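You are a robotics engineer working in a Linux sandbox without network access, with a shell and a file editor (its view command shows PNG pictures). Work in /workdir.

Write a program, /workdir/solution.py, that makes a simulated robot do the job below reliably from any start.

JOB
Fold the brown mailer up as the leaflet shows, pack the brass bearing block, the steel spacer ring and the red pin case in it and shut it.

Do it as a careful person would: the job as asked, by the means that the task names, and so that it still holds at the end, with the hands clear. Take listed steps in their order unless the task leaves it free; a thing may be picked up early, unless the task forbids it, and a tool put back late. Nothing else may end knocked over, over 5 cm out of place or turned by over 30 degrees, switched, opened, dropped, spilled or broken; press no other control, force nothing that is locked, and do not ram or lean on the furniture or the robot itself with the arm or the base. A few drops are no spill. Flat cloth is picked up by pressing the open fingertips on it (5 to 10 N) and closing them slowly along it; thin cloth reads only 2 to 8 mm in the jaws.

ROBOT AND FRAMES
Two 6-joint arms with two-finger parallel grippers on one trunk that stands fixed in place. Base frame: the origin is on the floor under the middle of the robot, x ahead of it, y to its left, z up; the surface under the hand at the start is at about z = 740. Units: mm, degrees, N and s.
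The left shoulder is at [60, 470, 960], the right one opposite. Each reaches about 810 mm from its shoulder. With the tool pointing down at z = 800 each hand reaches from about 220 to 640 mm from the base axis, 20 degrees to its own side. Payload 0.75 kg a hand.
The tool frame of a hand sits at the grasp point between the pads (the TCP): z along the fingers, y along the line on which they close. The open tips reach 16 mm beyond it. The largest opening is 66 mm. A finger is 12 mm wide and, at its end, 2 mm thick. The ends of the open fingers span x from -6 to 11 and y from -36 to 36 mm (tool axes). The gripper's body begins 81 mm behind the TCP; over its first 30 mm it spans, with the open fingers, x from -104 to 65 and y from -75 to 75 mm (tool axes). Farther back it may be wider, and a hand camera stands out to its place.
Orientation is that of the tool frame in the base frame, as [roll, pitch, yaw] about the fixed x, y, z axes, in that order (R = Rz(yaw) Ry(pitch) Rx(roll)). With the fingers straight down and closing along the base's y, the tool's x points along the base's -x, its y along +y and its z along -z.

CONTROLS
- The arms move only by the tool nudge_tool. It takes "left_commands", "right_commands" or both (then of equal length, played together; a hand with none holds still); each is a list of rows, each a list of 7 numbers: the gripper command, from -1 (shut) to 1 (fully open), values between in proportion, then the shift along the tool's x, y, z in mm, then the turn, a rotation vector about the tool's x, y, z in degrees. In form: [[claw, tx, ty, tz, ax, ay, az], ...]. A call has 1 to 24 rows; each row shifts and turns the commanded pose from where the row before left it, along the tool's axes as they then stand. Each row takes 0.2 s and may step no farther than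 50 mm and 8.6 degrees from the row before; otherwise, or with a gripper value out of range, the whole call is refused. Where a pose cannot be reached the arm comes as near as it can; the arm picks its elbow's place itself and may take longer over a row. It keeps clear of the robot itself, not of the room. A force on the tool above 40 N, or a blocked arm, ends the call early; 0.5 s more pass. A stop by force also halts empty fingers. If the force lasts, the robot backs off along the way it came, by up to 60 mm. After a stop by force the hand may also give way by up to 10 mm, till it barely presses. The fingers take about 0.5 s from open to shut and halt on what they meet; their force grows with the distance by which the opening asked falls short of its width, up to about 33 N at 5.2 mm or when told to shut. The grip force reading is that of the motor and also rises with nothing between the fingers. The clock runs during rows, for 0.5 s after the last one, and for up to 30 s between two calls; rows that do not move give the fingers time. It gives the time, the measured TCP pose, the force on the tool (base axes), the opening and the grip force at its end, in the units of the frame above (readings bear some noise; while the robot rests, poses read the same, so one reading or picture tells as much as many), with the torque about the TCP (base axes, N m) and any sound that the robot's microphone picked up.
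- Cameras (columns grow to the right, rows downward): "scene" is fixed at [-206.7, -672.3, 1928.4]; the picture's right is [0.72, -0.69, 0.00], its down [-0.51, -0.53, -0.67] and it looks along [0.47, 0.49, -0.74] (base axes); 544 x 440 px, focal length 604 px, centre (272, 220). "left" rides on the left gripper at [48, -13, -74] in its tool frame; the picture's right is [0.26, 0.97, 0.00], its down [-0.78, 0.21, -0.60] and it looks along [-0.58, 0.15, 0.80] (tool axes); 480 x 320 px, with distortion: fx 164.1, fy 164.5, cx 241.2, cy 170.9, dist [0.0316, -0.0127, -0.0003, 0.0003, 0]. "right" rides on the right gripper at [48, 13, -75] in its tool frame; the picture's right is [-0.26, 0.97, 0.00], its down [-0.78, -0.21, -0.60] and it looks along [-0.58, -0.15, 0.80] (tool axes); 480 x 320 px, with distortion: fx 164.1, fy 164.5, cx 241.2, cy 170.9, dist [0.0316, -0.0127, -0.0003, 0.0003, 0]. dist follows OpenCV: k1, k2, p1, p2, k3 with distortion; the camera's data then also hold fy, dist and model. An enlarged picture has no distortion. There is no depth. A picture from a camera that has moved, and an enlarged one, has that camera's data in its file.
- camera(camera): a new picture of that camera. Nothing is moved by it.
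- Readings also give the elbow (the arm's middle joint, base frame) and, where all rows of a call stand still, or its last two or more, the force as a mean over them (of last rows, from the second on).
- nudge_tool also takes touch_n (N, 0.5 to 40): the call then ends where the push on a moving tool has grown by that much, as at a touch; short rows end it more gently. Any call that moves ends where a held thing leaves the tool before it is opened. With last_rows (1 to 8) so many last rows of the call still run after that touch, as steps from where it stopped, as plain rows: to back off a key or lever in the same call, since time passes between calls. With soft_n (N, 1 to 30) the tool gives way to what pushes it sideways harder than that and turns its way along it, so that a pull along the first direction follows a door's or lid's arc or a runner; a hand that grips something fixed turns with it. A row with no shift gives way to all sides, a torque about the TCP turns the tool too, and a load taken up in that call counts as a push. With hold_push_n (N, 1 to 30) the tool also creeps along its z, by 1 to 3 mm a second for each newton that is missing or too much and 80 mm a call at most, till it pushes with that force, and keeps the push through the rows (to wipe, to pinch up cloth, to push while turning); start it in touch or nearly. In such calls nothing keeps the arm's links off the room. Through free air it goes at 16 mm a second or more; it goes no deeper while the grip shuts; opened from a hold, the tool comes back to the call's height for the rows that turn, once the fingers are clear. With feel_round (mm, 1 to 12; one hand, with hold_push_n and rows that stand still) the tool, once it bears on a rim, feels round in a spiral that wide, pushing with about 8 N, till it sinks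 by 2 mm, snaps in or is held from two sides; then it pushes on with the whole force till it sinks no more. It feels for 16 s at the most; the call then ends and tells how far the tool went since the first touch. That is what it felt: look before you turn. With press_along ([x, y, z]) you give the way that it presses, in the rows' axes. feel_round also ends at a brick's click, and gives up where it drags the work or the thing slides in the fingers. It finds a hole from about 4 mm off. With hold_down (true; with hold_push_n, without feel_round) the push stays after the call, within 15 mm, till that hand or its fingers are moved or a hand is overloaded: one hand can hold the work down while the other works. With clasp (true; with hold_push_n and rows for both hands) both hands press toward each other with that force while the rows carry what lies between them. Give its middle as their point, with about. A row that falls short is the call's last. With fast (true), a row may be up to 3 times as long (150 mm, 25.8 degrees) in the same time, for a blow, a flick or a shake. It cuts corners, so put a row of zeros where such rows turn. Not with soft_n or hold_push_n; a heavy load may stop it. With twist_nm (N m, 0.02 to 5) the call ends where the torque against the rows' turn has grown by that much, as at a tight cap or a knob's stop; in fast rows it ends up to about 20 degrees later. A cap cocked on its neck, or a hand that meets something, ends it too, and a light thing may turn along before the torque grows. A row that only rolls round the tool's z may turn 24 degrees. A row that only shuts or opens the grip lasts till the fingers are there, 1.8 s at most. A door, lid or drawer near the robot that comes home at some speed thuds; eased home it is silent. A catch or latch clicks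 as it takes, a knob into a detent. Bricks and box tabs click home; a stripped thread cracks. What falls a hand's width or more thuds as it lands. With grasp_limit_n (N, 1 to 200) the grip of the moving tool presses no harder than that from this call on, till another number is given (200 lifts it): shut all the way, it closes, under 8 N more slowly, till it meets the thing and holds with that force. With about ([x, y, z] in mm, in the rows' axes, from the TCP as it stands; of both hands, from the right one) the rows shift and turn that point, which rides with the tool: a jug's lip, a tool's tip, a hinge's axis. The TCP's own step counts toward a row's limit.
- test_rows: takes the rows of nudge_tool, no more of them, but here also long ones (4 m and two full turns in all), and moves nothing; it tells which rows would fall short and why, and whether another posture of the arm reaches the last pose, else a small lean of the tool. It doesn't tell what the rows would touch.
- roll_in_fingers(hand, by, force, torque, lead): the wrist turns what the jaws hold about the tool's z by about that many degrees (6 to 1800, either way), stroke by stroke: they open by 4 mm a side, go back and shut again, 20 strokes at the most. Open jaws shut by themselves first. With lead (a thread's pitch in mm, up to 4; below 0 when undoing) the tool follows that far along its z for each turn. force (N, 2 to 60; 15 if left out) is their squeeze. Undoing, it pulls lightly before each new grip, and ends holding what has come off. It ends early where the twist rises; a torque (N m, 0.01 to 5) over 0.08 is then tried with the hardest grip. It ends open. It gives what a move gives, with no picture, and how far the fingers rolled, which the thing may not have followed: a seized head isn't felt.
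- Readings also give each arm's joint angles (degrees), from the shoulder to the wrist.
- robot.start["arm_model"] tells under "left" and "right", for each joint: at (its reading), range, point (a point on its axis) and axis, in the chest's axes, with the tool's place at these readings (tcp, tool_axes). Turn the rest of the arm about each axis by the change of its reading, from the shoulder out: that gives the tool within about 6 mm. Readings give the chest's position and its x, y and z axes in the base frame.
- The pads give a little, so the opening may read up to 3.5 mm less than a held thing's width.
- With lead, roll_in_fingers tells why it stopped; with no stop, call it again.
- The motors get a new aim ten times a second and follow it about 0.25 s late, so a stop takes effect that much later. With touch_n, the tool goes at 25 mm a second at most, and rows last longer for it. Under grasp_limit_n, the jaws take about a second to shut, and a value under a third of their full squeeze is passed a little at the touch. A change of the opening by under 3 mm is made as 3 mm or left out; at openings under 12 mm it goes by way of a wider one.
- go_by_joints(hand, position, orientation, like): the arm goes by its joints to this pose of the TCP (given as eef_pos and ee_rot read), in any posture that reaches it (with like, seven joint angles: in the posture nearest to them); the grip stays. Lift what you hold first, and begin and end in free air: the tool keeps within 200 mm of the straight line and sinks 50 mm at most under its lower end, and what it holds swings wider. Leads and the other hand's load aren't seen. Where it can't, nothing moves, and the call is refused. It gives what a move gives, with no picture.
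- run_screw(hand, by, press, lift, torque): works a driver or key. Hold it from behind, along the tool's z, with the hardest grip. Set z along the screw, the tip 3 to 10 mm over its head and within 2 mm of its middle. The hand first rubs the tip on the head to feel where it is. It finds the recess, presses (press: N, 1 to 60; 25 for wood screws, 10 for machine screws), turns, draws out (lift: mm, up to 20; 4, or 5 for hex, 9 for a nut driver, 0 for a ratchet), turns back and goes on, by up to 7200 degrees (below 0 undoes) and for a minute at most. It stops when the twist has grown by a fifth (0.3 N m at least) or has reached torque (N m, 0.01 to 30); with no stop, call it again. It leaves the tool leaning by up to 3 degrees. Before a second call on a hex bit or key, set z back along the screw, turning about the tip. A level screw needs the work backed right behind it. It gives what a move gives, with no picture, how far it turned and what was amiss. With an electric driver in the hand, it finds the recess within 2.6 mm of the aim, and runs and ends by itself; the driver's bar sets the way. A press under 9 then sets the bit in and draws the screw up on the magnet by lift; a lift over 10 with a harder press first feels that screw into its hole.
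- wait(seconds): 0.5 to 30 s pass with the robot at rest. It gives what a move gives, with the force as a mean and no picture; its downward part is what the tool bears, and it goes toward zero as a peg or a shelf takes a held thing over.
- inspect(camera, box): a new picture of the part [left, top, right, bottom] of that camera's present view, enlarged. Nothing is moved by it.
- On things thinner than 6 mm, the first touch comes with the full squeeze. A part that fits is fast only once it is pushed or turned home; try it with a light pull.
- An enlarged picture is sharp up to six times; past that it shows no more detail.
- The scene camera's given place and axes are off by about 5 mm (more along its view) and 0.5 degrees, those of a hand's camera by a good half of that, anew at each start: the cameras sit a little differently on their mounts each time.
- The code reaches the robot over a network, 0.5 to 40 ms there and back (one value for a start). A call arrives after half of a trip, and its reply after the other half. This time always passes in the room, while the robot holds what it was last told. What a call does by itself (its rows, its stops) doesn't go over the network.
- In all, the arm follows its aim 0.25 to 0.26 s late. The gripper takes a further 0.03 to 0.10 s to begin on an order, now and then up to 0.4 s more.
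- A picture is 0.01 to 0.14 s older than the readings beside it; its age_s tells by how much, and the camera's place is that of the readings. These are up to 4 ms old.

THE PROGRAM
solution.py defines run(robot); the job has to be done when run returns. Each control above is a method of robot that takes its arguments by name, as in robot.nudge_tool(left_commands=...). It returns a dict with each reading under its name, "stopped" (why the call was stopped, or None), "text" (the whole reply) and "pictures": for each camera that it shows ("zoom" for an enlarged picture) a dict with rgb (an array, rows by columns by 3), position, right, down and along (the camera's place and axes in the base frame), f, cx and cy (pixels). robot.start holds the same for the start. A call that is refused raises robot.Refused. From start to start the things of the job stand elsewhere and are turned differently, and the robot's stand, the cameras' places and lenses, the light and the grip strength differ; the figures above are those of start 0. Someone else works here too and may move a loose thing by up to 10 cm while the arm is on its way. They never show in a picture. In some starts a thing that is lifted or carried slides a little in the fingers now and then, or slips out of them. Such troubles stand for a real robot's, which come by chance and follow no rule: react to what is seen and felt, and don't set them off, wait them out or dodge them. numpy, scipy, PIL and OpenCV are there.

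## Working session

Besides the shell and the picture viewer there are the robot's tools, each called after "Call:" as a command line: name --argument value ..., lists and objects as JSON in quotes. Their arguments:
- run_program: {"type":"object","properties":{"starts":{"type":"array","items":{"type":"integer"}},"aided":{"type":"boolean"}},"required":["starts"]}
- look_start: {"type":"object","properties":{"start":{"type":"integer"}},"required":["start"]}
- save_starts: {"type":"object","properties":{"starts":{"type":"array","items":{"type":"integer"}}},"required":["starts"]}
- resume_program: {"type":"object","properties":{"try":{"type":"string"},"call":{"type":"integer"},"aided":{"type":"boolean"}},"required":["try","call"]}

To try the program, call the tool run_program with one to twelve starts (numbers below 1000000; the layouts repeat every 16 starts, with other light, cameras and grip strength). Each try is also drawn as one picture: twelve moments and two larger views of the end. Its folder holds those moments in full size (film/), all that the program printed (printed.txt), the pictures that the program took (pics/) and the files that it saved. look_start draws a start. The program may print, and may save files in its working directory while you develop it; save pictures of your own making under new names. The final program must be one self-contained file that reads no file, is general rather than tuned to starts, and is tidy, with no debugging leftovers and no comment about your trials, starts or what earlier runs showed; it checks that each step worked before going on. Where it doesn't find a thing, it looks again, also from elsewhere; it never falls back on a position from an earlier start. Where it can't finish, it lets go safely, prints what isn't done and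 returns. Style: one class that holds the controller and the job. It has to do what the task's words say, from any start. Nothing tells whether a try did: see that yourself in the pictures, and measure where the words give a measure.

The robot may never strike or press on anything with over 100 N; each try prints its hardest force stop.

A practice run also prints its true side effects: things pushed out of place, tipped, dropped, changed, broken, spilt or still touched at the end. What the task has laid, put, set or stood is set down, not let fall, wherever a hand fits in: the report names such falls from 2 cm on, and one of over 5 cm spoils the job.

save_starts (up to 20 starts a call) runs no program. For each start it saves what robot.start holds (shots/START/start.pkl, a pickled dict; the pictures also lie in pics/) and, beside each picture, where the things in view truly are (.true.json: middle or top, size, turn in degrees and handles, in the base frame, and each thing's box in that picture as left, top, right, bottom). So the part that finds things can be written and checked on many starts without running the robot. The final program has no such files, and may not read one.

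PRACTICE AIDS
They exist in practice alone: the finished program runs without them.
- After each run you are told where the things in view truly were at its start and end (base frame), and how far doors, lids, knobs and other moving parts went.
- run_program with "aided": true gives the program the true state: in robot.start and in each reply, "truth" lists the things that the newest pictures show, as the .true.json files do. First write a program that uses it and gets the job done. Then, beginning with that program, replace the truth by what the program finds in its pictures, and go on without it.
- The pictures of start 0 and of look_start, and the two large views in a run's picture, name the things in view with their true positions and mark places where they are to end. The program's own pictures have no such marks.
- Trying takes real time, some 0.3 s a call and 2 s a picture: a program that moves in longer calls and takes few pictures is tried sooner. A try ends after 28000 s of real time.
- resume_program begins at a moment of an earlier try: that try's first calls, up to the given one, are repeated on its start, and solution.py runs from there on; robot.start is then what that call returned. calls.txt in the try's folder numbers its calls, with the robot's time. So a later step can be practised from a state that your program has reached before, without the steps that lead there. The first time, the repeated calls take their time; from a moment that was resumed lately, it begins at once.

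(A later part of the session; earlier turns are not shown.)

```bash
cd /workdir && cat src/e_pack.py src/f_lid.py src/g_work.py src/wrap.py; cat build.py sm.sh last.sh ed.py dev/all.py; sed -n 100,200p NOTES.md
```

```text
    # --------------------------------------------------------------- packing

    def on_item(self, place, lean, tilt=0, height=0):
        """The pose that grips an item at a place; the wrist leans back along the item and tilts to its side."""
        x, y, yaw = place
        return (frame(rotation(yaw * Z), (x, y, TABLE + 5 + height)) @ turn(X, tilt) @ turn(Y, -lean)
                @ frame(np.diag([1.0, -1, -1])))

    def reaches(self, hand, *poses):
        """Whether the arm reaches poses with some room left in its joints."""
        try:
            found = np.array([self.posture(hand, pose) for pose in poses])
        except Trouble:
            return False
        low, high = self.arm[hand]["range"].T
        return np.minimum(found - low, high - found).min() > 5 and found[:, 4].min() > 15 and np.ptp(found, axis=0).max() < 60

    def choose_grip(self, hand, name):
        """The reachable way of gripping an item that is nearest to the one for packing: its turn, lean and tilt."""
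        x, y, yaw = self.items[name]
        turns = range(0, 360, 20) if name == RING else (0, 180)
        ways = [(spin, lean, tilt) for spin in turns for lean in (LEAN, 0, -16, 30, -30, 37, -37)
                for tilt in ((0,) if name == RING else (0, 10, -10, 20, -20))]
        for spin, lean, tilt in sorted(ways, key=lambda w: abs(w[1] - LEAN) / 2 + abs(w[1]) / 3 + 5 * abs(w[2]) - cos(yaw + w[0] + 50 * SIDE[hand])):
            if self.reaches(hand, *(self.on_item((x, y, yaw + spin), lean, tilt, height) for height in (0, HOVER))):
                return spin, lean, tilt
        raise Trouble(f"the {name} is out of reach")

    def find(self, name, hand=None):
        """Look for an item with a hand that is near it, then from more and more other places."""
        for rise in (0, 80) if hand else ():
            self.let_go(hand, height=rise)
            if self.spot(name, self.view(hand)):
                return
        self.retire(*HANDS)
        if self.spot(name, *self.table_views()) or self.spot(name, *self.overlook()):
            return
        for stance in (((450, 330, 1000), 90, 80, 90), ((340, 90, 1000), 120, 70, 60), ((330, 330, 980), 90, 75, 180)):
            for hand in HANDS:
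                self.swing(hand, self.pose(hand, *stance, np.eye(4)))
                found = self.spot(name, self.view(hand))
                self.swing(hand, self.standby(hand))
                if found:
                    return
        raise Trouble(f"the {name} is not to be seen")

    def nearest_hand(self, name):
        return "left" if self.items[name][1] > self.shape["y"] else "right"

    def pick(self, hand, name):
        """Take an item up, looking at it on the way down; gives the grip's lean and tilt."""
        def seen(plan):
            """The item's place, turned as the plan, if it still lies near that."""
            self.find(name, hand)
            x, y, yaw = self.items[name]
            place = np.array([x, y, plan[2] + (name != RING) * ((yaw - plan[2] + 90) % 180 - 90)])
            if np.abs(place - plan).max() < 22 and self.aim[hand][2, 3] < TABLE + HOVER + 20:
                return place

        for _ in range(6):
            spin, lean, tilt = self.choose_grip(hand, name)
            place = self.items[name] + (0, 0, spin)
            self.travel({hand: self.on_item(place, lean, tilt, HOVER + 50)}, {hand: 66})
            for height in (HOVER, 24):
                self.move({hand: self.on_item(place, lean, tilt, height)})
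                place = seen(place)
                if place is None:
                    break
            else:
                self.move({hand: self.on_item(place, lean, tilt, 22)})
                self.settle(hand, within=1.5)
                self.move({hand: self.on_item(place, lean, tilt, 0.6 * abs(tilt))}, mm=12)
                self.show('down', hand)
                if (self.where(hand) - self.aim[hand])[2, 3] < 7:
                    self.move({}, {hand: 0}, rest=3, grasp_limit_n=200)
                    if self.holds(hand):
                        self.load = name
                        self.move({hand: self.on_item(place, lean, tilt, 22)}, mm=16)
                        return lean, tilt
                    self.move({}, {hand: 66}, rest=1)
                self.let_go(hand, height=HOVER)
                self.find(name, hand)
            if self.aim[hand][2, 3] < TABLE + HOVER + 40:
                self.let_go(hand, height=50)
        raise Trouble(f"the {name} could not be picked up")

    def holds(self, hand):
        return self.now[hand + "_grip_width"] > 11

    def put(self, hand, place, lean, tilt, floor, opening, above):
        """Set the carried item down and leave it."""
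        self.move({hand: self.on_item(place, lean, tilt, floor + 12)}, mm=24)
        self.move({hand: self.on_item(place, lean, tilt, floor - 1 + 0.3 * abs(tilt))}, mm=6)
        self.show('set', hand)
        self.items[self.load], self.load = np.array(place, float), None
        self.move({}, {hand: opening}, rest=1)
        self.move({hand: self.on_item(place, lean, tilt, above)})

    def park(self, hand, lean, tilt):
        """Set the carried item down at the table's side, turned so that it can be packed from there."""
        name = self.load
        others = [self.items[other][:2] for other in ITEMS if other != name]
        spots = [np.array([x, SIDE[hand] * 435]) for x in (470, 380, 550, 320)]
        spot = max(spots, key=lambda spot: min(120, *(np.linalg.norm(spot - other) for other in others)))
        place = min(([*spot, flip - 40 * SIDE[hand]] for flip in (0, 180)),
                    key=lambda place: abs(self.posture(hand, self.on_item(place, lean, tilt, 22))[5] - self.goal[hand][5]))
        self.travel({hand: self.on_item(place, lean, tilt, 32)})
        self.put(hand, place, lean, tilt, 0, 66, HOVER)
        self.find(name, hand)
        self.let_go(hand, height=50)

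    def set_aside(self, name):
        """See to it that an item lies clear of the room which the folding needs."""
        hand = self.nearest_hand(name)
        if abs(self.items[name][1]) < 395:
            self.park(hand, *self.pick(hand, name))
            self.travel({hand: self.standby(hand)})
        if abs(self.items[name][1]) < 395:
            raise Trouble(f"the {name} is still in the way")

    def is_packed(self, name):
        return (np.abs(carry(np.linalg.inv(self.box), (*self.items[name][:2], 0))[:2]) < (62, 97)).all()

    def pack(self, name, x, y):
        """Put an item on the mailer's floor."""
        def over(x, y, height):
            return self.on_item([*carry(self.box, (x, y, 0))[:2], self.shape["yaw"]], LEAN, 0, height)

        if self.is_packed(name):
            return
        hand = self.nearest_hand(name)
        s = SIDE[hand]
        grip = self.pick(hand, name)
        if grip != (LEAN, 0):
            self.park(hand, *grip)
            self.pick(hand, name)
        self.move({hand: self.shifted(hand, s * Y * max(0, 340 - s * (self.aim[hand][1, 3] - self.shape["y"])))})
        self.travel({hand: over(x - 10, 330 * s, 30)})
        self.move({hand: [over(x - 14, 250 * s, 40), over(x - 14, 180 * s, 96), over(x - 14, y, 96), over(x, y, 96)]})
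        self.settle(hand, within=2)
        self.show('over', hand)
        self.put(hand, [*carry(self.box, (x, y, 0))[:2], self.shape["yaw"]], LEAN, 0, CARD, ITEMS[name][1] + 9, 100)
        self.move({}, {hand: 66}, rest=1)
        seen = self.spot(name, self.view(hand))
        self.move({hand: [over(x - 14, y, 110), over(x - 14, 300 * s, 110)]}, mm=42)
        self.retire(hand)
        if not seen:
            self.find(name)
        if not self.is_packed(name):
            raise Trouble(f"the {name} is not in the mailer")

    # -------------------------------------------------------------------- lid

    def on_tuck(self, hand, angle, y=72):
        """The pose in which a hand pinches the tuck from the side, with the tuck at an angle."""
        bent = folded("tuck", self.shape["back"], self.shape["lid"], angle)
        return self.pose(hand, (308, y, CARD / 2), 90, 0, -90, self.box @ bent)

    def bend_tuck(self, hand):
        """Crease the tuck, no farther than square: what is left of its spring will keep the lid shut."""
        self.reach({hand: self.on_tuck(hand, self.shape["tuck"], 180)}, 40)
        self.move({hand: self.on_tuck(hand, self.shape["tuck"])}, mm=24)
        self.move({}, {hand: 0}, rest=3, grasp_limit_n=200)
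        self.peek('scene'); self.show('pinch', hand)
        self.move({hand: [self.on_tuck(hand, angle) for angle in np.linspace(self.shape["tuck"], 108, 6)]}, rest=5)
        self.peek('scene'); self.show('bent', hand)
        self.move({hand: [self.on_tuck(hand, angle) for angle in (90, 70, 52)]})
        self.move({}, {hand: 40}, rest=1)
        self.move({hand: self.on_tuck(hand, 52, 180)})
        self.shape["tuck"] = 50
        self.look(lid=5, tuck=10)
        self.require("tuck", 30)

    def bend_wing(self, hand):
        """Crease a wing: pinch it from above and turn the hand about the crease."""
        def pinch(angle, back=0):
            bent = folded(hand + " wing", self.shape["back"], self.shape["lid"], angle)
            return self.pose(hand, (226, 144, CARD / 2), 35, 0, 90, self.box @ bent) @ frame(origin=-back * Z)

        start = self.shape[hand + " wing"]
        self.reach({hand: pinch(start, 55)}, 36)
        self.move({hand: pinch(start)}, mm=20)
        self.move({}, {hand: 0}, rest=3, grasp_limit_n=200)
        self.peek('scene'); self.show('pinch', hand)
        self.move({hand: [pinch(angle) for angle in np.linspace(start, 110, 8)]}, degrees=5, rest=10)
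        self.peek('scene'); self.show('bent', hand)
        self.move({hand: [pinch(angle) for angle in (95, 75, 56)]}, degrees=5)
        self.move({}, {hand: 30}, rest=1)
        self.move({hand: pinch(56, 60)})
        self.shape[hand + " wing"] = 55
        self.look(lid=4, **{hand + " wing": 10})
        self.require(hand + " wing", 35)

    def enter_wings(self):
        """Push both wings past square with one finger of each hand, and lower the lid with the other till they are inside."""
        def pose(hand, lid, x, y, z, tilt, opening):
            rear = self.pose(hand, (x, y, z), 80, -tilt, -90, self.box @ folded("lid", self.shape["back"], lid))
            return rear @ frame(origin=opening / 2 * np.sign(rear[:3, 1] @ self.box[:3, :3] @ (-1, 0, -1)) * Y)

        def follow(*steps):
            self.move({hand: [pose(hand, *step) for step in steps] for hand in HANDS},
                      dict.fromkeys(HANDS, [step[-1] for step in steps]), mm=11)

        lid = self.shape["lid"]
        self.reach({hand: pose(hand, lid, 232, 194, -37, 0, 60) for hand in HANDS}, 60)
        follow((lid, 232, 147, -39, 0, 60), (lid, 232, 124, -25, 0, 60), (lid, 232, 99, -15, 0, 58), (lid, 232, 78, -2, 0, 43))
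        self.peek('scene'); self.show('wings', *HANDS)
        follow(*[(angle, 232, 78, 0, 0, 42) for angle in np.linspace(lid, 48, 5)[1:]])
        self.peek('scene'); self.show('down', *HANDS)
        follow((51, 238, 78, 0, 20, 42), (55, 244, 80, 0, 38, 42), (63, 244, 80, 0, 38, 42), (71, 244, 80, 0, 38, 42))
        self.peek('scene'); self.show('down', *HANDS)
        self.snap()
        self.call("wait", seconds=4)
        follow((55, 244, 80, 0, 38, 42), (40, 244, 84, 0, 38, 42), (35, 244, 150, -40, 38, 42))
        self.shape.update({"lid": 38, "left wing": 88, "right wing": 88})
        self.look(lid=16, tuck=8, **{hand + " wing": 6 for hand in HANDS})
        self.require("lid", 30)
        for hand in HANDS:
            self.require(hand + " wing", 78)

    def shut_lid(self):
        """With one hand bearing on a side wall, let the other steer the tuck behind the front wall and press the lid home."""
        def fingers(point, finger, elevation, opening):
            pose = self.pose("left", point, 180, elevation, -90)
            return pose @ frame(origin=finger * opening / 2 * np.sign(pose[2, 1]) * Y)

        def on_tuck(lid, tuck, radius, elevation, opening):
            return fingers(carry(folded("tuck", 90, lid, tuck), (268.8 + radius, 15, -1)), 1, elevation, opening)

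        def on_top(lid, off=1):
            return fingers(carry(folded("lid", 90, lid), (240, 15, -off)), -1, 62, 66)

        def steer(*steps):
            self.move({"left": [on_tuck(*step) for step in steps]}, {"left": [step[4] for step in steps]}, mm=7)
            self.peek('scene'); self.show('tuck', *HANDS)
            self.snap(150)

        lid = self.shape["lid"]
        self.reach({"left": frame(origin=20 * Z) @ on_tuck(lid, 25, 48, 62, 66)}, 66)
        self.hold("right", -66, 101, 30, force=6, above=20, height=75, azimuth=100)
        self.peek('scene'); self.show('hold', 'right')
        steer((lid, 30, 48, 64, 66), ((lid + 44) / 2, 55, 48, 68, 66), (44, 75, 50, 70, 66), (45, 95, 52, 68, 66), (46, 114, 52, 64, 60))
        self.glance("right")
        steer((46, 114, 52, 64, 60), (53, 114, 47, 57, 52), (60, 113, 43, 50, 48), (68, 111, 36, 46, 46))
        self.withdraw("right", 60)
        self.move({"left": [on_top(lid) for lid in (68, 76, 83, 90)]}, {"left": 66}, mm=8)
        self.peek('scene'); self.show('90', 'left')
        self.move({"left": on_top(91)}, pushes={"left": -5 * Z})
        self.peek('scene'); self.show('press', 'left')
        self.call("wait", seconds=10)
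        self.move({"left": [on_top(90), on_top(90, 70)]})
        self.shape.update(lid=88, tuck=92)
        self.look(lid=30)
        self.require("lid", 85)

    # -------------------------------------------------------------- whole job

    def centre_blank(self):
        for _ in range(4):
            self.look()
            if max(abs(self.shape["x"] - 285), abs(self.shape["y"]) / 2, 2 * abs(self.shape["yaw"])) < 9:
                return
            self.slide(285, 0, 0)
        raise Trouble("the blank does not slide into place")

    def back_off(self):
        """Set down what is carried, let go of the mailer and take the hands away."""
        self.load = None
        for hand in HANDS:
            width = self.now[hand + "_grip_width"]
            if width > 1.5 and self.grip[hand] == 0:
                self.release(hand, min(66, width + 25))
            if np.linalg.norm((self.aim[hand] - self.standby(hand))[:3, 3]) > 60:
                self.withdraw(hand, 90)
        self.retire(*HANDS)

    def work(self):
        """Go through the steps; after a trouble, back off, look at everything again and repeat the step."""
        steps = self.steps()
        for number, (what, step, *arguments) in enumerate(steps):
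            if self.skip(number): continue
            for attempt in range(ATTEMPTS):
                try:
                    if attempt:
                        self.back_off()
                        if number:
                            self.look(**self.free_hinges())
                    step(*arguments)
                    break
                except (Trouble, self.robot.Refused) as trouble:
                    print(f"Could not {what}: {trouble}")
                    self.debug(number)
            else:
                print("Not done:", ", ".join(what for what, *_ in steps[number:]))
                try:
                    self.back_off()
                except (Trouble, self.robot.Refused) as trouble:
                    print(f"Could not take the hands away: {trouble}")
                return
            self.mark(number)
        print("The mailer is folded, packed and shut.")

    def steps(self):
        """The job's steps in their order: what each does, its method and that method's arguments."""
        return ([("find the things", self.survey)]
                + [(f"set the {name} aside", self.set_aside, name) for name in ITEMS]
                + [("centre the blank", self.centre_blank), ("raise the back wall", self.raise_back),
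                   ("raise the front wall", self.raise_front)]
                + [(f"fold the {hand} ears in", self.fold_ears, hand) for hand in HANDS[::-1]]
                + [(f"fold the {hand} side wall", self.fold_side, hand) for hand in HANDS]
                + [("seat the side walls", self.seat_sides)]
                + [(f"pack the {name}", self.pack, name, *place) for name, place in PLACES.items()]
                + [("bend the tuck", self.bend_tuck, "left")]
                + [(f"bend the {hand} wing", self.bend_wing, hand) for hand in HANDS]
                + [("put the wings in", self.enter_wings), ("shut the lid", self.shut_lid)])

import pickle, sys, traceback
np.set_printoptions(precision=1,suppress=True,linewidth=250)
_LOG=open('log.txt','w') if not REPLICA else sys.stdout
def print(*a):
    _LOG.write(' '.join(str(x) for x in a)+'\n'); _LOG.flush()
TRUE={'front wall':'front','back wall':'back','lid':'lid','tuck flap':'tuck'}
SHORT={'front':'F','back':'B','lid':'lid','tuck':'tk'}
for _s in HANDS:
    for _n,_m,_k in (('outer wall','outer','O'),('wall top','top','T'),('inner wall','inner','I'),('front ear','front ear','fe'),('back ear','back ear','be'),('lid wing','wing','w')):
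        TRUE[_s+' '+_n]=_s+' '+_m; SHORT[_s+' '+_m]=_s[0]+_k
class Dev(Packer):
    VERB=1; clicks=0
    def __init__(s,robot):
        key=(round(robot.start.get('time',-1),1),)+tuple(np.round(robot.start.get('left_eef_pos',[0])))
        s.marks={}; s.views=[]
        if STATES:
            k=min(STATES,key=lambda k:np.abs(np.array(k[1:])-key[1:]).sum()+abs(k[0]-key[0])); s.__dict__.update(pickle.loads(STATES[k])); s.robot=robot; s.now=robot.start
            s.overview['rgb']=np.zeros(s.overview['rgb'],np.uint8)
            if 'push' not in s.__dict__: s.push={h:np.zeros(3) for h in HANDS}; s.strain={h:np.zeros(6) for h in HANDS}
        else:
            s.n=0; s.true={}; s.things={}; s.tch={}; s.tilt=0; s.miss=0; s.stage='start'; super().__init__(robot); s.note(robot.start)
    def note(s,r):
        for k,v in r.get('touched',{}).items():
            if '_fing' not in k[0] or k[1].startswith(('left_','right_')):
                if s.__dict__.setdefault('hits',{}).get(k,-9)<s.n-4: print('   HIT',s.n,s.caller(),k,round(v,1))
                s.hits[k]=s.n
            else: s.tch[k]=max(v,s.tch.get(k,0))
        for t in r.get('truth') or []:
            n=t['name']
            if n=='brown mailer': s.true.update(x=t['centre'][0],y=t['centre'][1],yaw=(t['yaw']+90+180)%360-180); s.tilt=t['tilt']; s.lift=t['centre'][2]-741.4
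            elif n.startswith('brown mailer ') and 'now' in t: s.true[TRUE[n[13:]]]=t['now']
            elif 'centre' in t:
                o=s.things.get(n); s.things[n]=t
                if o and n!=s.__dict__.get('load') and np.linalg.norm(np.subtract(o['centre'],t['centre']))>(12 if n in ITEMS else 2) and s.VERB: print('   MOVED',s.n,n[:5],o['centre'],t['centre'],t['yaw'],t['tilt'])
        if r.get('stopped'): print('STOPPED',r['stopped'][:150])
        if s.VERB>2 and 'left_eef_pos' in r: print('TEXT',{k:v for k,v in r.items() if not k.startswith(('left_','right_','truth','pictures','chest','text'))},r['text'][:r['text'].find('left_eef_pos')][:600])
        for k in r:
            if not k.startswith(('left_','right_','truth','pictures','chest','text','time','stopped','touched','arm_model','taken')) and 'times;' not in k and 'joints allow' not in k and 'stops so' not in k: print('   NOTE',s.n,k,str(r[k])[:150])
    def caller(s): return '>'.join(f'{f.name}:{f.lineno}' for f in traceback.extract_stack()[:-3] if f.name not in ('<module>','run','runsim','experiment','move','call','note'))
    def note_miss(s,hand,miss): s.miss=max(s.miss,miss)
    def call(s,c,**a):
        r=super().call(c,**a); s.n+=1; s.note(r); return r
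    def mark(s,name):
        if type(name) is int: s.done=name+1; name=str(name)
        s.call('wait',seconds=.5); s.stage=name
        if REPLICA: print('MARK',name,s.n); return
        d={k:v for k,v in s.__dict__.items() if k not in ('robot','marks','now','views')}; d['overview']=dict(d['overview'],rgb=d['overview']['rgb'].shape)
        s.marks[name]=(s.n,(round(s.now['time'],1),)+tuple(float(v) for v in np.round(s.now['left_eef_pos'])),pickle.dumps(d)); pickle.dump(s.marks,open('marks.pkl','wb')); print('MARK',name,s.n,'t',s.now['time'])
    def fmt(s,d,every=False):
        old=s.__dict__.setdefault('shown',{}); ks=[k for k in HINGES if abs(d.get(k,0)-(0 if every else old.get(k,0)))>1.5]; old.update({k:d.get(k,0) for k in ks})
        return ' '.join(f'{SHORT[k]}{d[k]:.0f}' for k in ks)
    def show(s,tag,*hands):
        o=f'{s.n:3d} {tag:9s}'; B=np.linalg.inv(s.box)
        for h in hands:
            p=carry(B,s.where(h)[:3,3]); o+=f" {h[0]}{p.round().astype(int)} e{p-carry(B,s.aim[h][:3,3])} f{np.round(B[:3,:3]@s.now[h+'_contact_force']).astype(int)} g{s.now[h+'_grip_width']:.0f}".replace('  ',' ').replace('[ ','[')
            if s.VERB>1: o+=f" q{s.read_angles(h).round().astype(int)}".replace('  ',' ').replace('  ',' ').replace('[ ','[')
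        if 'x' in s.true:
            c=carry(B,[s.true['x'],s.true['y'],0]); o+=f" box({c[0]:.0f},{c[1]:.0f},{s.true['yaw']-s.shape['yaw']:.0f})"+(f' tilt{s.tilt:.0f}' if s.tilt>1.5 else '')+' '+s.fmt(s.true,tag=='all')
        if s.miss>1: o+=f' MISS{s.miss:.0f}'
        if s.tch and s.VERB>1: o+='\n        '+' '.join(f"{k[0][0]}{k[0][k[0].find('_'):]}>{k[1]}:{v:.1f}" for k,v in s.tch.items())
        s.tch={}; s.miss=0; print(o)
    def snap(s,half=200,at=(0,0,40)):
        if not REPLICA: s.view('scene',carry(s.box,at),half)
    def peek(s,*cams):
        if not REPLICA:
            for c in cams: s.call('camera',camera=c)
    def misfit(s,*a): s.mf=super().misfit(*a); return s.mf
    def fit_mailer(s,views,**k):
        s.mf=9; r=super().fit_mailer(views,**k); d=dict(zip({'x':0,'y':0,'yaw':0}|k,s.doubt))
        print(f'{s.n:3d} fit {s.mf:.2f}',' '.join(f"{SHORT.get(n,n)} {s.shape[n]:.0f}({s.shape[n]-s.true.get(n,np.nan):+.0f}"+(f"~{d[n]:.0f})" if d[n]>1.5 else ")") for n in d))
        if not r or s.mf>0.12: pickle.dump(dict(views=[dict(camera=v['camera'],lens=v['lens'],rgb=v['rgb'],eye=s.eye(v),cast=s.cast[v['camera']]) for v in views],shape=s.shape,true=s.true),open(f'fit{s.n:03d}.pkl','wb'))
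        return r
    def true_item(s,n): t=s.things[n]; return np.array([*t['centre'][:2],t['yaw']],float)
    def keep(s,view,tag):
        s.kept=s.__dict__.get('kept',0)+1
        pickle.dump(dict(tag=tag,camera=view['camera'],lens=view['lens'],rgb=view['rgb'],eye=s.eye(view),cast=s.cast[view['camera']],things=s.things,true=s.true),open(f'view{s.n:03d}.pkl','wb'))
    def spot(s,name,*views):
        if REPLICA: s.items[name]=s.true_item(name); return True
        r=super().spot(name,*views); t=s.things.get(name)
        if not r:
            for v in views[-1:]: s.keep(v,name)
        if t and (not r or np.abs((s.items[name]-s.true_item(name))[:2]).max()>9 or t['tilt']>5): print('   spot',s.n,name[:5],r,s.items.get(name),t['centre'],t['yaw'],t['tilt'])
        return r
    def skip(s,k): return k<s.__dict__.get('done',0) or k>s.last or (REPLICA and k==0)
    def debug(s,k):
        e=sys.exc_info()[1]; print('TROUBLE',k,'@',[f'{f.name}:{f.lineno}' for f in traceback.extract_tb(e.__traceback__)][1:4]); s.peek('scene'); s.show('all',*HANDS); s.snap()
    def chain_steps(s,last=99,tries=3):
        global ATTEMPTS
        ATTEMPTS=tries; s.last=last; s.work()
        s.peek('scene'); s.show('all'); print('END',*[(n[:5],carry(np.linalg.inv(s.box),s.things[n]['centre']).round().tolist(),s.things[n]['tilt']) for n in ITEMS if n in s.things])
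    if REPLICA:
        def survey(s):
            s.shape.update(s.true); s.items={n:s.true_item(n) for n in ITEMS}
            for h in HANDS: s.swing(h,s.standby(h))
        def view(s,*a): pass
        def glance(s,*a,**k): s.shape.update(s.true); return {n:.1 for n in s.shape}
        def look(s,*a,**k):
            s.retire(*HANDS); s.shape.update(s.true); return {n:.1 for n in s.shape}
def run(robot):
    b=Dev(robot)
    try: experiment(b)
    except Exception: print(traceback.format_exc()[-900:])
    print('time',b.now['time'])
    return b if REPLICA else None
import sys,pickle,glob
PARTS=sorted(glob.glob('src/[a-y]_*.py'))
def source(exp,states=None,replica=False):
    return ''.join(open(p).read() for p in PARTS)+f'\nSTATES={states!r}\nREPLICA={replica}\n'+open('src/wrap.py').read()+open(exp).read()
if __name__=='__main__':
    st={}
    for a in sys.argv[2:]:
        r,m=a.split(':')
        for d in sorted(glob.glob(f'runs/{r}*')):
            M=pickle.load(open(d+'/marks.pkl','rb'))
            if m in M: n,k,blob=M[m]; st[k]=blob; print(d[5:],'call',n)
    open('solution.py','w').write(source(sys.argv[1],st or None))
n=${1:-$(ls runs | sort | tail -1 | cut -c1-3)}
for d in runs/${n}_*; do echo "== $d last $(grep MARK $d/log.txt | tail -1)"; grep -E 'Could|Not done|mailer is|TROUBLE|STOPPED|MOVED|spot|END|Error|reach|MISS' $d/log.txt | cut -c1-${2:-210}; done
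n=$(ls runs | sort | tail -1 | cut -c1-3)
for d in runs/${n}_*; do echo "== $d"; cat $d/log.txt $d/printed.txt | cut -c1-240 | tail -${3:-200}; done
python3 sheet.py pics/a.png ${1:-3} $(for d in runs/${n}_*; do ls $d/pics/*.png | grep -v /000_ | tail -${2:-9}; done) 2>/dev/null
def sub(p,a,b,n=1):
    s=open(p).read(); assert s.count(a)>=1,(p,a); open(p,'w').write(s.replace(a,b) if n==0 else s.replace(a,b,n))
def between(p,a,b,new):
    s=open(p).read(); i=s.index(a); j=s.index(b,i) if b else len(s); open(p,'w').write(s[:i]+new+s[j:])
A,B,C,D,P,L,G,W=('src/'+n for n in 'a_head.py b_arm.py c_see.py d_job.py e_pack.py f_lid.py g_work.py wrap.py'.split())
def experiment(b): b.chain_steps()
```

```bash
cd /workdir && awk '/MARK 8 /,/MARK 11 /' runs/056_start6/log.txt | cut -c1-200; echo; awk '/MARK 8 /,/Could not/' runs/056_start2/log.txt | cut -c1-200
```

```text
MARK 8 287 t 453.9
295 clamp     r[-65 -53 54] e[-0.1 -0.8 -1.2] f[0 3 12] g2 box(-2,3,0) F91 lbe75
300 fit 0.02 x 448(+0) y 1(-2) yaw -1(-1)
302 tipped    l[-17 262 58] e[-2.3 -0.9 1.9] f[2 1 3] g66 r[-52 -55 75] e[0.1 -1.3 0. ] f[-8 -8 3] g2 box(2,2,1) tilt9 
305 lowered   l[-14 222 31] e[-0.5 -1.1 0.2] f[-6 2 3] g66 r[-61 -55 55] e[1.8 -1.8 -0.7] f[2 1 16] g2 box(2,1,-0) lO4 lT2 lI2
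306 scoop     l[-7 219 31] e[6.7 14.1 -0.4] f[-7 9 5] g66 box(4,0,-0) 
307 up        l[-12 71 145] e[1.9 1.6 0.9] f[-7 7 2] g66 box(4,-1,-1) F90 lfe90 lbe91 lO90 lT11 lI10
311 fit 0.04 x 451(-1) y -1(-1) yaw -2(+0) lO 48(+2) lT 1(-1)
314 flat      l[-3 114 84] e[5.7 2.3 5.2] f[-8 11 7] g65 box(0,2,-0) B70 lbe96 lT41 lI38
321 fit 0.04 x 452(+0) y -5(-2) yaw -2(-1) B 70(-1) F 92(+2)
328 lid       r[65 -81 149] e[1.2 -1.  0.6] f[9 4 3] g2 box(-4,0,-1) B87 lid4 lbe90
330 rolled    l[-11 99 35] e[0.2 -7.6 5.7] f[-5 6 5] g27 box(-4,0,-1) F85 lT92 lI72
332 squeezed  l[-11 97 37] e[-0.7 -10.8  9.6] f[-6 6 9] g21 box(-3,-2,-0) lbe92 lT76 lI93
334 back      l[-10 99 35] e[-0.3 -5.  7.7] f[5 -11 -2] g9 box(-2,-4,-0) lbe90 lT68 lI112
   NOTE 335 heard click, click
336 sheared   l[-10 103 33] e[0.2 -9.7 6.3] f[-5 8 12] g17 box(-3,-3,-0) lT80 lI100
349 fit 0.05 x 449(+0) y -10(-2) yaw -2(-0) F 90(+2) B 88(-0) lO 89(-1)
MARK 9 350 t 552.2
358 clamp     l[-67 52 54] e[-2.2 -0.1 -1.3] f[-3 1 14] g2 box(-1,3,0) F91 B89 lid1
363 fit 0.06 x 449(+0) y 0(-3) yaw -0(-0)
365 tipped    l[-55 52 75] e[-1.3 0.7 -0. ] f[-9 8 1] g2 r[-13 -267  56] e[-1.3 -2.6 -0.7] f[-2 0 3] g66 box(2,4,0) tilt9 
368 lowered   l[-64 53 55] e[-0.  2.1 -0.8] f[0 1 15] g2 r[-14 -223  30] e[0.2 -0.3 -1.1] f[-6 -2 3] g66 box(3,7,1) rO3
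369 scoop     r[-13 -208  31] e[1. -2.5 -0.1] f[-6 -3 3] g66 box(3,7,1) rO5 rT3 rI3
370 up        r[-9 -72 145] e[5. -2.8 0.3] f[-7 -7 2] g66 box(3,7,1) rfe90 rbe90 rO90 rT9 rI7
374 fit 0.07 x 452(+0) y 6(-1) yaw 0(-1) rO 48(+1) rT 0(-1~2)
377 flat      r[-3 -115  82] e[5.5 -3.4 3.4] f[-6 -9 4] g66 box(-0,1,1) rT63 rI12
384 fit 0.09 x 452(-0) y 8(-2) yaw 1(-0) B 87(-1) F 93(+2)
392 rolled    r[-11 -99 35] e[0.3 7.2 5.5] f[-5 -6 4] g27 box(0,2,0) rT98 rI64
394 squeezed  r[-10 -98 36] e[-0.3 10.1 9.2] f[-6 -6 8] g24 box(0,2,0) rT89 rI75
396 back      r[-9 -102  37] e[1. 1.6 9.7] f[3 7 3] g9 box(0,3,0) rT70 rI110
   NOTE 397 heard click, click
398 sheared   r[-9 -106  35] e[1.4 7.2 7.5] f[-5 -9 12] g17 box(0,3,0) rT80 rI100
411 fit 0.07 x 453(+1) y 6(-3) yaw 0(-1) F 93(+2) B 89(-0) rO 90(-0)
MARK 10 412 t 641.9
418 seat      l[-9 100 76] e[0.8 -0.3 0.3] f[3 -1 16] g0 r[-11 -97 77] e[-1.  2.6 1.2] f[0 1 19] g0 box(-0,3,1) lT84 lI95 rT90 rI90
425 fit 0.07 x 452(-0) y 6(-3) yaw 1(-0) F 93(+3) B 88(-1) lid 2(+1)
MARK 11 426 t 658.6

MARK 8 284 t 456.2
292 clamp     r[-64 -53 55] e[0.9 -1.3 -0.7] f[-1 2 14] g2 box(1,-3,-1) F91 lbe77
297 fit 0.02 x 454(+3) y -1(+2) yaw -0(+1)
299 tipped    l[-21 265 56] e[-0.  0.1 -0.6] f[2 1 4] g66 r[-57 -54 76] e[1.5 -1.7 0.4] f[-8 -7 2] g2 box(-1,-3,-1) tilt10 
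302 lowered   l[-12 224 32] e[1.5 1.1 0.6] f[-6 2 4] g66 r[-65 -55 54] e[3. -3.3 -1.2] f[4 3 15] g2 box(-1,-5,-2) lO4 lT2
303 scoop     l[-11 210 31] e[2.8 4.9 -0.5] f[-7 4 4] g66 box(-0,-6,-2) lT3 lI3
304 up        l[-10 73 145] e[4.2 4. 0. ] f[-6 6 2] g66 box(-0,-6,-2) lfe90 lbe91 lO90 lT9 lI8
308 fit 0.02 x 457(+3) y -4(+3) yaw -1(+1) lO 48(+1) lT 1(-1)
311 flat      l[-1 117 85] e[7.4 5. 6.2] f[-8 11 7] g66 box(-3,-3,-1) lbe97 lT46 lI27
318 fit 0.02 x 457(+3) y -8(+2) yaw -1(+1) B 70(-1) F 92(+3)
325 lid       r[65 -81 151] e[1.3 -1.3 2.3] f[8 4 3] g2 box(-5,-4,-2) F89 B86 lid5 lbe90 lI25
327 rolled    l[-11 99 35] e[0.2 -7.6 5.5] f[-5 5 4] g26 box(-5,-4,-2) F82 lT63 lI102
329 squeezed  l[-10 100 35] e[-0. -8.4 7.8] f[-8 11 7] g11 box(-3,-8,0) lI117
331 back      l[-10 100 34] e[-0.1 -4.2 6.9] f[6 -10 -2] g8 box(-4,-6,-1) lid4 lw9 lT60 lI120
333 sheared   l[-12 103 32] e[-2.1 -9.7 4.7] f[-9 12 12] g16 box(-5,-7,0) lT62 lI118
335 back      l[-11 101 31] e[-0.5 -2.6 3.9] f[6 -10 -2] g8 box(-5,-5,-1) lT60 lI120
337 sheared   l[-14 103 30] e[-4.3 -10.5  2.7] f[-8 11 10] g16 box(-6,-7,1) lT62 lI118
339 back      l[-10 102 29] e[-0.2 -1.6 1.9] f[8 -11 -5] g8 box(-5,-4,-1) lT60 lI120
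341 sheared   l[-16 103 28] e[-6.4 -10.4  0.5] f[-11 12  9] g17 box(-7,-7,1) lT62 lI118
343 back      l[-11 104 26] e[-1.3 0.2 -0.9] f[9 -12 -7] g8 box(-6,-2,-1) lT60 lI120
345 sheared   l[-17 102 27] e[-6.6 -10.9 -0.2] f[-11 12  8] g16 box(-8,-8,2) lT62 lI118
Could not fold the left side wall: the left tabs did not click home
```

```bash
cd /workdir && for s in 1 2 5 6 7 8 9 13; do echo "== $s"; awk '/MARK 5 /,/MARK 6 /' runs/056_start$s/log.txt | cut -c1-170 | head -12; done
```

```text
== 1
MARK 5 183 t 248.0
195 fit 0.02 x 460(-1) y -19(+1) yaw -11(-0)
197 tipped    l[-126  25  77] e[-0.7 -0.7 0.3] f[-4 7 3] g66 r[149 -76 126] e[0.3 0.2 2.3] f[-10 -5  5] g2 box(2,0,-1) tilt7 B62 lid-0
209 fit 0.04 x 465(-1) y -23(+2) yaw -14(+1) F 12(-0)
211 broken    l[-98 21 37] e[-4.2 -0.9 -4.4] f[0 -1 2] g66 r[-27 -76  2] e[-0.5 2.7 -0.4] f[-3 -4 19] g0 box(5,-2,-3) F20 B75
221 fit 0.07 x 473(-1) y -22(+2) yaw -16(-0) F 17(-0)
223 148       l[7 16 51] e[-1.7 -5.6 3.4] f[-13  8  7] g66 r[25 -94  3] e[0.5 1.5 0.1] f[-2 -2 20] g0 box(14,-0,-6) F134 B73
232 fit 0.02 x 485(-2) y -23(+3) yaw -22(+0) F 80(-0) B 73(-0)
MARK 6 233 t 329.2
== 2
MARK 5 167 t 231.5
179 fit 0.03 x 460(+3) y -19(+2) yaw -11(-0)
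181 tipped    l[-126  26  78] e[-0.8 1.4 1. ] f[-5 6 2] g66 r[148 -78 125] e[-0.4 -1.1 1.3] f[-11 -3  4] g2 box(-2,-3,0) tilt7 B62 lid-1
193 fit 0.05 x 465(+4) y -22(+3) yaw -13(+1) F 11(-0)
195 broken    l[-98 19 38] e[-4.3 -3.1 -3.3] f[0 -1 4] g66 r[-24 -81  4] e[3.4 -2.1 -0.3] f[-2 -4 21] g0 box(-2,-3,-2) F23 B75
205 fit 0.06 x 471(+4) y -22(+2) yaw -15(+1) F 19(-0)
207 148       l[7 16 52] e[-1.7 -5.8 4.5] f[-13  9  5] g66 r[28 -94  4] e[2.2 0.5 -0.8] f[0 1 21] g0 box(12,-1,-8) F131
216 fit 0.03 x 485(+3) y -23(+3) yaw -23(-0) F 82(+3) B 73(-1)
MARK 6 217 t 315.1
== 5
MARK 5 175 t 238.0
187 fit 0.04 x 455(+2) y -19(+0) yaw -11(+0)
189 tipped    l[-119  26  76] e[1.4 -1. -0.9] f[-4 7 2] g66 r[149 -77 124] e[-1.6 -0.5 1.1] f[-11 -4  4] g2 box(-2,-3,1) tilt6 B63 lid-0
201 fit 0.07 x 463(+4) y -27(+1) yaw -13(+0) F 8(-2)
203 broken    l[-96 23 38] e[-2.5 0.7 -3.6] f[1 -1 1] g66 r[-30 -73  3] e[1.3 0.9 -0.3] f[-1 1 18] g0 box(0,-3,-1) F22 B75
213 fit 0.08 x 469(+4) y -29(+0) yaw -14(+0) F 17(-2)
215 148       l[7 18 54] e[-1.6 -4.  6.3] f[-16 11  8] g66 r[27 -92  3] e[3. 1.2 0.5] f[2 3 20] g0 box(1,-1,-2) F138 lfe-6 rfe-6
224 fit 0.03 x 471(+2) y -29(+1) yaw -16(-0) F 86(+3) B 73(-1)
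MARK 6 225 t 321.6
== 6
MARK 5 170 t 231.8
182 fit 0.02 x 454(-0) y -20(-2) yaw -11(+0)
184 tipped    l[-121  27  77] e[-1.5 -1.2 0.4] f[-4 7 3] g66 r[155 -75 122] e[0.8 -0.4 1.8] f[-11 -5  5] g2 box(-0,3,1) tilt7 B62 lid-0
196 fit 0.03 x 460(+2) y -21(-2) yaw -12(+1) F 8(-3)
198 broken    l[-101  19  39] e[-7.2 -3.1 -2.1] f[0 -2 3] g66 r[-28 -81  4] e[0.3 -0.3 -0.2] f[1 -1 19] g0 box(-2,2,-1) F21 B76
208 fit 0.04 x 464(+3) y -23(-3) yaw -14(+0) F 14(-4)
210 148       l[4 16 53] e[-4.1 -6.1 5.9] f[-14 10  8] g66 r[24 -92  4] e[-0.5 1.1 0.2] f[0 1 20] g0 box(4,3,-3) F137 lfe-3 rfe-3
219 fit 0.03 x 469(-0) y -23(-2) yaw -18(-1) F 84(+2) B 74(-1)
MARK 6 220 t 314.8
== 7
MARK 5 151 t 201.0
163 fit 0.04 x 460(-3) y -19(+0) yaw -11(+1)
165 tipped    l[-126  22  77] e[-0.6 -2.4 0.5] f[-4 9 3] g66 r[148 -77 125] e[-0.9 -0.3 1.4] f[-11 -4  6] g2 box(2,0,-1) tilt7 B62 lid-0
177 fit 0.04 x 466(-1) y -23(+0) yaw -14(+1) F 6(-6)
179 broken    l[-100  20  38] e[-6.5 -1.7 -3.6] f[-1 0 4] g66 r[-27 -80  1] e[1.9 -1.7 -0.6] f[-2 -4 19] g0 box(4,-0,-2) F24 B75
189 fit 0.03 x 475(+2) y -25(-0) yaw -16(+1) F 14(-7)
191 148       l[6 16 54] e[-2.4 -5.6 6.4] f[-16 10  7] g66 r[25 -94  1] e[1.1 -1.5 -0.5] f[-2 -3 23] g0 box(7,2,-5) F137 lfe-3 rfe-3
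200 fit 9.00 x 475(+58~10) y -25(+242~12) yaw -16(-65~3) F 80(-1~8) B 78(+2~4)
212 fit 9.00 x 570(+209~9) y -412(+78~9) yaw -81(-96~2) F 80(-0~8) B 91(+22~3) lid 6(+6~5) lw 8(-1~8)
Could not raise the front wall: the mailer does not look as it should
TROUBLE 6 @ ['raise_front:929', 'look:706']
213 all       l[-371 -63 182] e[0.2 -0.8 -17.9] f[15 9 0] g66 r[181 -149 199] e[-0.5 0.6 -0.6] f[-8 -7 -1] g66 box(44,-218,96) tilt5 F80 B68 lw9 lO2 rw16 MISS49
== 8
MARK 5 144 t 204.6
156 fit 0.02 x 459(+4) y -16(+4) yaw -11(-0)
158 tipped    l[-126  21  79] e[-2.1 -1.7 1.7] f[-4 7 2] g66 r[149 -78 126] e[-0.8 0.8 2.9] f[-11 -4  5] g2 box(-4,-4,0) tilt7 B62 lid-0
170 fit 0.05 x 465(+5) y -21(+3) yaw -13(+1) F 9(-2)
172 broken    l[-100  20  37] e[-6. -1.9 -4.2] f[0 -2 3] g66 r[-27 -77  5] e[0.9 1.6 0.3] f[0 -2 20] g0 box(-2,-4,-1) F21 B75
182 fit 0.05 x 471(+7) y -22(+3) yaw -15(+0) F 16(-3)
184 148       l[5 17 50] e[-3.7 -5.4 2.5] f[-15  9  6] g66 r[28 -93  6] e[3.5 0.3 0. ] f[3 2 20] g0 box(6,-3,-6) F135
193 fit 0.01 x 481(+4) y -22(+4) yaw -21(-0) F 82(+1) B 73(-1)
MARK 6 194 t 286.9
== 9
MARK 5 217 t 297.4
229 fit 0.00 x 462(+6) y -19(+2) yaw -11(+0)
231 tipped    l[-126  24  78] e[1.6 -1.9 1.4] f[-3 7 3] g66 r[147 -77 126] e[-0.1 -0.  1.9] f[-11 -5  5] g2 box(-8,-3,-0) tilt6 B62 lid-1 lw9
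243 fit 0.01 x 466(+8) y -21(+2) yaw -12(+1) F 12(-2)
245 broken    l[-97 19 38] e[-3.5 -2.8 -3.3] f[-1 0 2] g66 r[-29 -79  3] e[-1.3 0.6 -0.6] f[-3 -1 21] g0 box(-6,-3,-1) F24 B75
254 fit 0.02 x 473(+10) y -22(+1) yaw -13(+1) F 17(-4)
256 148       l[4 17 52] e[-4.7 -4.9 4.5] f[-17 12  8] g66 r[24 -94  3] e[1.5 0.2 -2.2] f[2 2 20] g0 box(-4,-3,-3) F139 lfe-7 rfe-7
265 fit 0.01 x 474(+6) y -23(+1) yaw -17(+0) F 87(+4) B 75(+1)
MARK 6 266 t 379.8
== 13
MARK 5 172 t 228.4
184 fit 0.03 x 457(+2) y -19(-1) yaw -11(-0)
186 tipped    l[-126  24  77] e[-3.2 -1.7 -0.1] f[-4 7 2] g66 r[151 -76 123] e[-1.2 -0.1 1.8] f[-10 -4  5] g2 box(0,2,0) tilt7 B62 lid-1 lbe-0 lw11 rbe-1
198 fit 0.05 x 465(+2) y -21(-1) yaw -13(-0) F 11(-0)
200 broken    l[-98 22 38] e[-4.2 -0.1 -2.8] f[-1 0 3] g66 r[-30 -78  4] e[0.2 1.9 0.3] f[-1 0 18] g0 box(-0,0,-1) F22 B75
210 fit 0.05 x 471(+3) y -23(-1) yaw -15(-0) F 19(-1)
212 148       l[5 16 52] e[-3.4 -5.6 4.7] f[-15  8  7] g66 r[28 -92  4] e[2.1 0. -0.6] f[-2 -2 22] g0 box(5,3,-4) F135 rfe-1
221 fit 0.02 x 478(+2) y -22(+0) yaw -19(-0) F 83(+2) B 73(-1)
MARK 6 222 t 310.0
```

```bash
cd /workdir && ls runs/056_start7/pics | tail -32 | tr '\n' ' '; cat sheet.py; sed -n 185,200p runs/056_start7/calls.txt | cut -c1-200
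```

```text
231_left.json 231_left.png 232_right.json 232_right.png 236_zoom.json 236_zoom.png 237_zoom.json 237_zoom.png 238_left.json 238_left.png 239_right.json 239_right.png 243_zoom.json 243_zoom.png 244_left.json 244_left.png 245_right.json 245_right.png 246_scene.json 246_scene.png 247_zoom.json 247_zoom.png 251_scene.json 251_scene.png 252_zoom.json 252_zoom.png 254_scene.json 254_scene.png 255_zoom.json 255_zoom.png 257_scene.json 257_scene.png import sys
from PIL import Image
out=sys.argv[1]; cols=int(sys.argv[2]); fs=sys.argv[3:]
ims=[Image.open(f).convert('RGB') for f in fs]
W=max(i.size[0] for i in ims);H=max(i.size[1] for i in ims)
rows=(len(ims)+cols-1)//cols
S=Image.new('RGB',(W*cols,H*rows))
for k,i in enumerate(ims): S.paste(i,((k%cols)*W,(k//cols)*H))
S.save(out)
185 249.4 s nudge_tool
186 250.8 s nudge_tool
187 251.4 s nudge_tool
188 251.4 s inspect
189 251.5 s camera
190 255.9 s nudge_tool
191 255.9 s camera
192 270.4 s wait
193 273.0 s nudge_tool
194 275.5 s nudge_tool
195 277.4 s nudge_tool
196 281.1 s nudge_tool
197 281.8 s nudge_tool
198 281.8 s inspect
199 281.8 s camera
200 281.9 s camera
```

```bash
cd /workdir && ls runs/056_start7/pics | grep -E '^(18|19|20|21)[0-9].*png' | tr '\n' ' '; python3 sheet.py pics/a.png 3 runs/056_start7/pics/{188_zoom,191_scene,198_zoom,200_right,199_left,210_zoom}.png
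```

```text
191_zoom.png 192_left.png 194_scene.png 206_zoom.png 207_left.png 209_scene.png 218_zoom.png 219_left.png Traceback (most recent call last):
  File "/workdir/sheet.py", line 4, in <module>
    ims=[Image.open(f).convert('RGB') for f in fs]
         ~~~~~~~~~~^^^
    fp = builtins.open(filename, "rb")
FileNotFoundError: [Errno 2] No such file or directory: 'runs/056_start7/pics/188_zoom.png'
```

```bash
cd /workdir && ls runs/056_start7/pics | grep png | tr '\n' ' '; python3 sheet.py pics/a.png 3 $(ls runs/056_start7/pics/*.png | grep -E '/(194|206|207|209|218|219|220|221)_' | head -6)
```

```text
000_left.png 000_right.png 000_scene.png 003_zoom.png 004_zoom.png 005_left.png 006_right.png 007_scene.png 008_zoom.png 010_left.png 011_right.png 014_left.png 015_right.png 017_left.png 018_right.png 021_left.png 022_right.png 024_left.png 025_right.png 033_left.png 037_left.png 053_left.png 064_left.png 070_left.png 073_left.png 089_left.png 098_zoom.png 099_left.png 100_right.png 119_zoom.png 120_left.png 121_right.png 130_zoom.png 131_left.png 154_zoom.png 155_left.png 175_zoom.png 176_left.png 177_right.png 191_zoom.png 192_left.png 194_scene.png 206_zoom.png 207_left.png 209_scene.png 218_zoom.png 219_left.png 222_scene.png 230_zoom.png 231_left.png 232_right.png 236_zoom.png 237_zoom.png 238_left.png 239_right.png 243_zoom.png 244_left.png 245_right.png 246_scene.png 247_zoom.png 251_scene.png 252_zoom.png 254_scene.png 255_zoom.png 257_scene.png 
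```

View /workdir/pics/a.png

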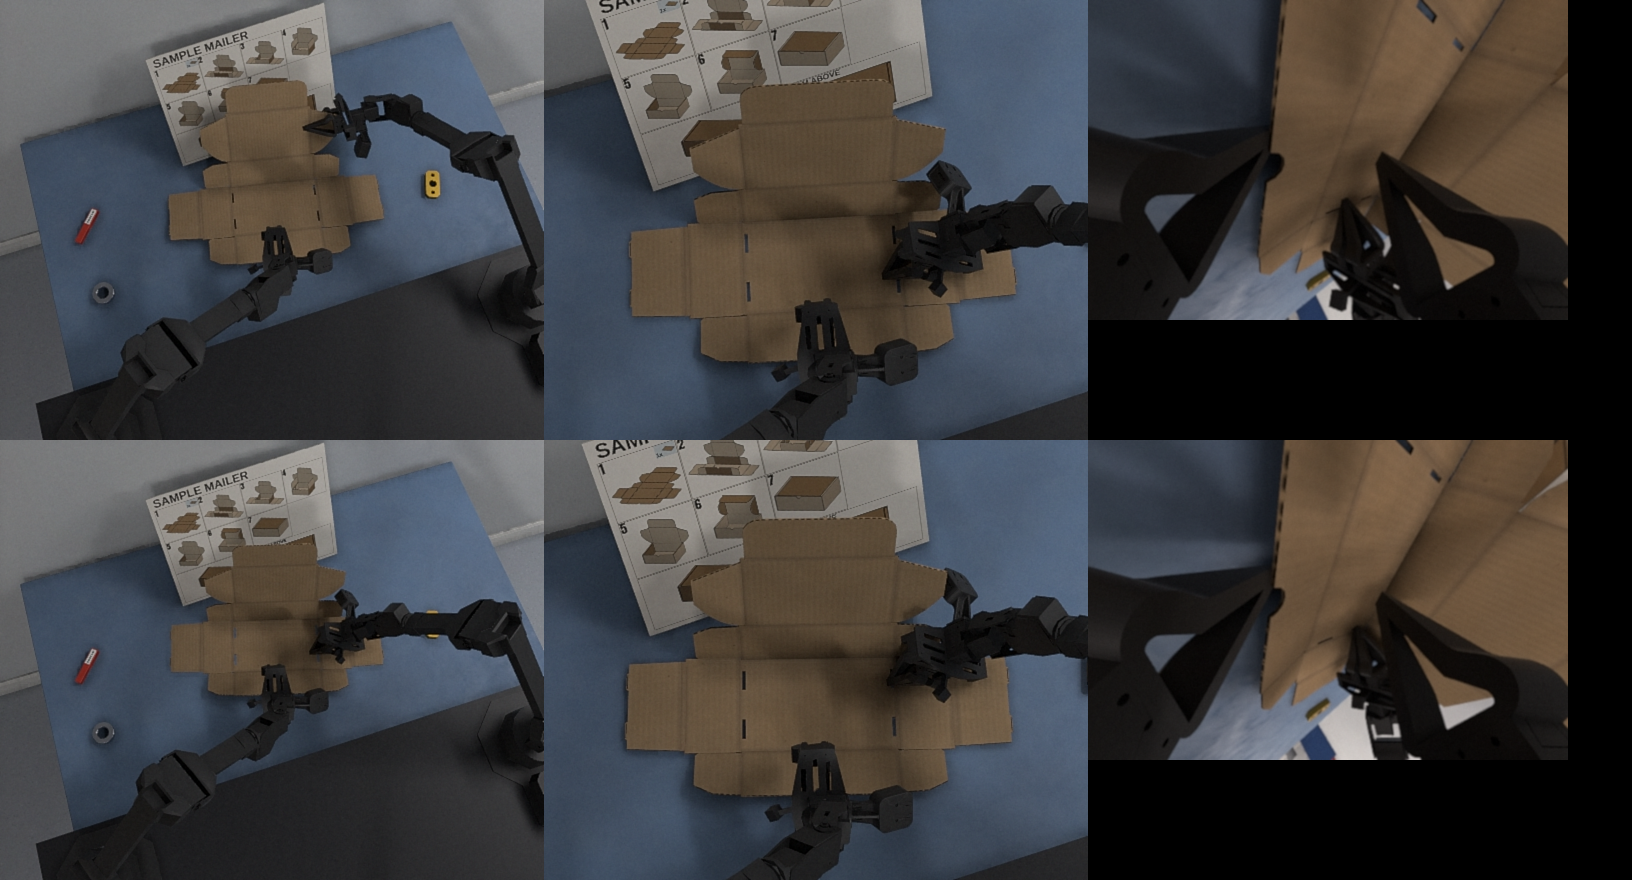

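```bash
cd /workdir && python3 sheet.py pics/a.png 3 runs/056_start7/pics/{222_scene,230_zoom,232_right,237_zoom,239_right,245_right}.png
```

```text
(no output)
```

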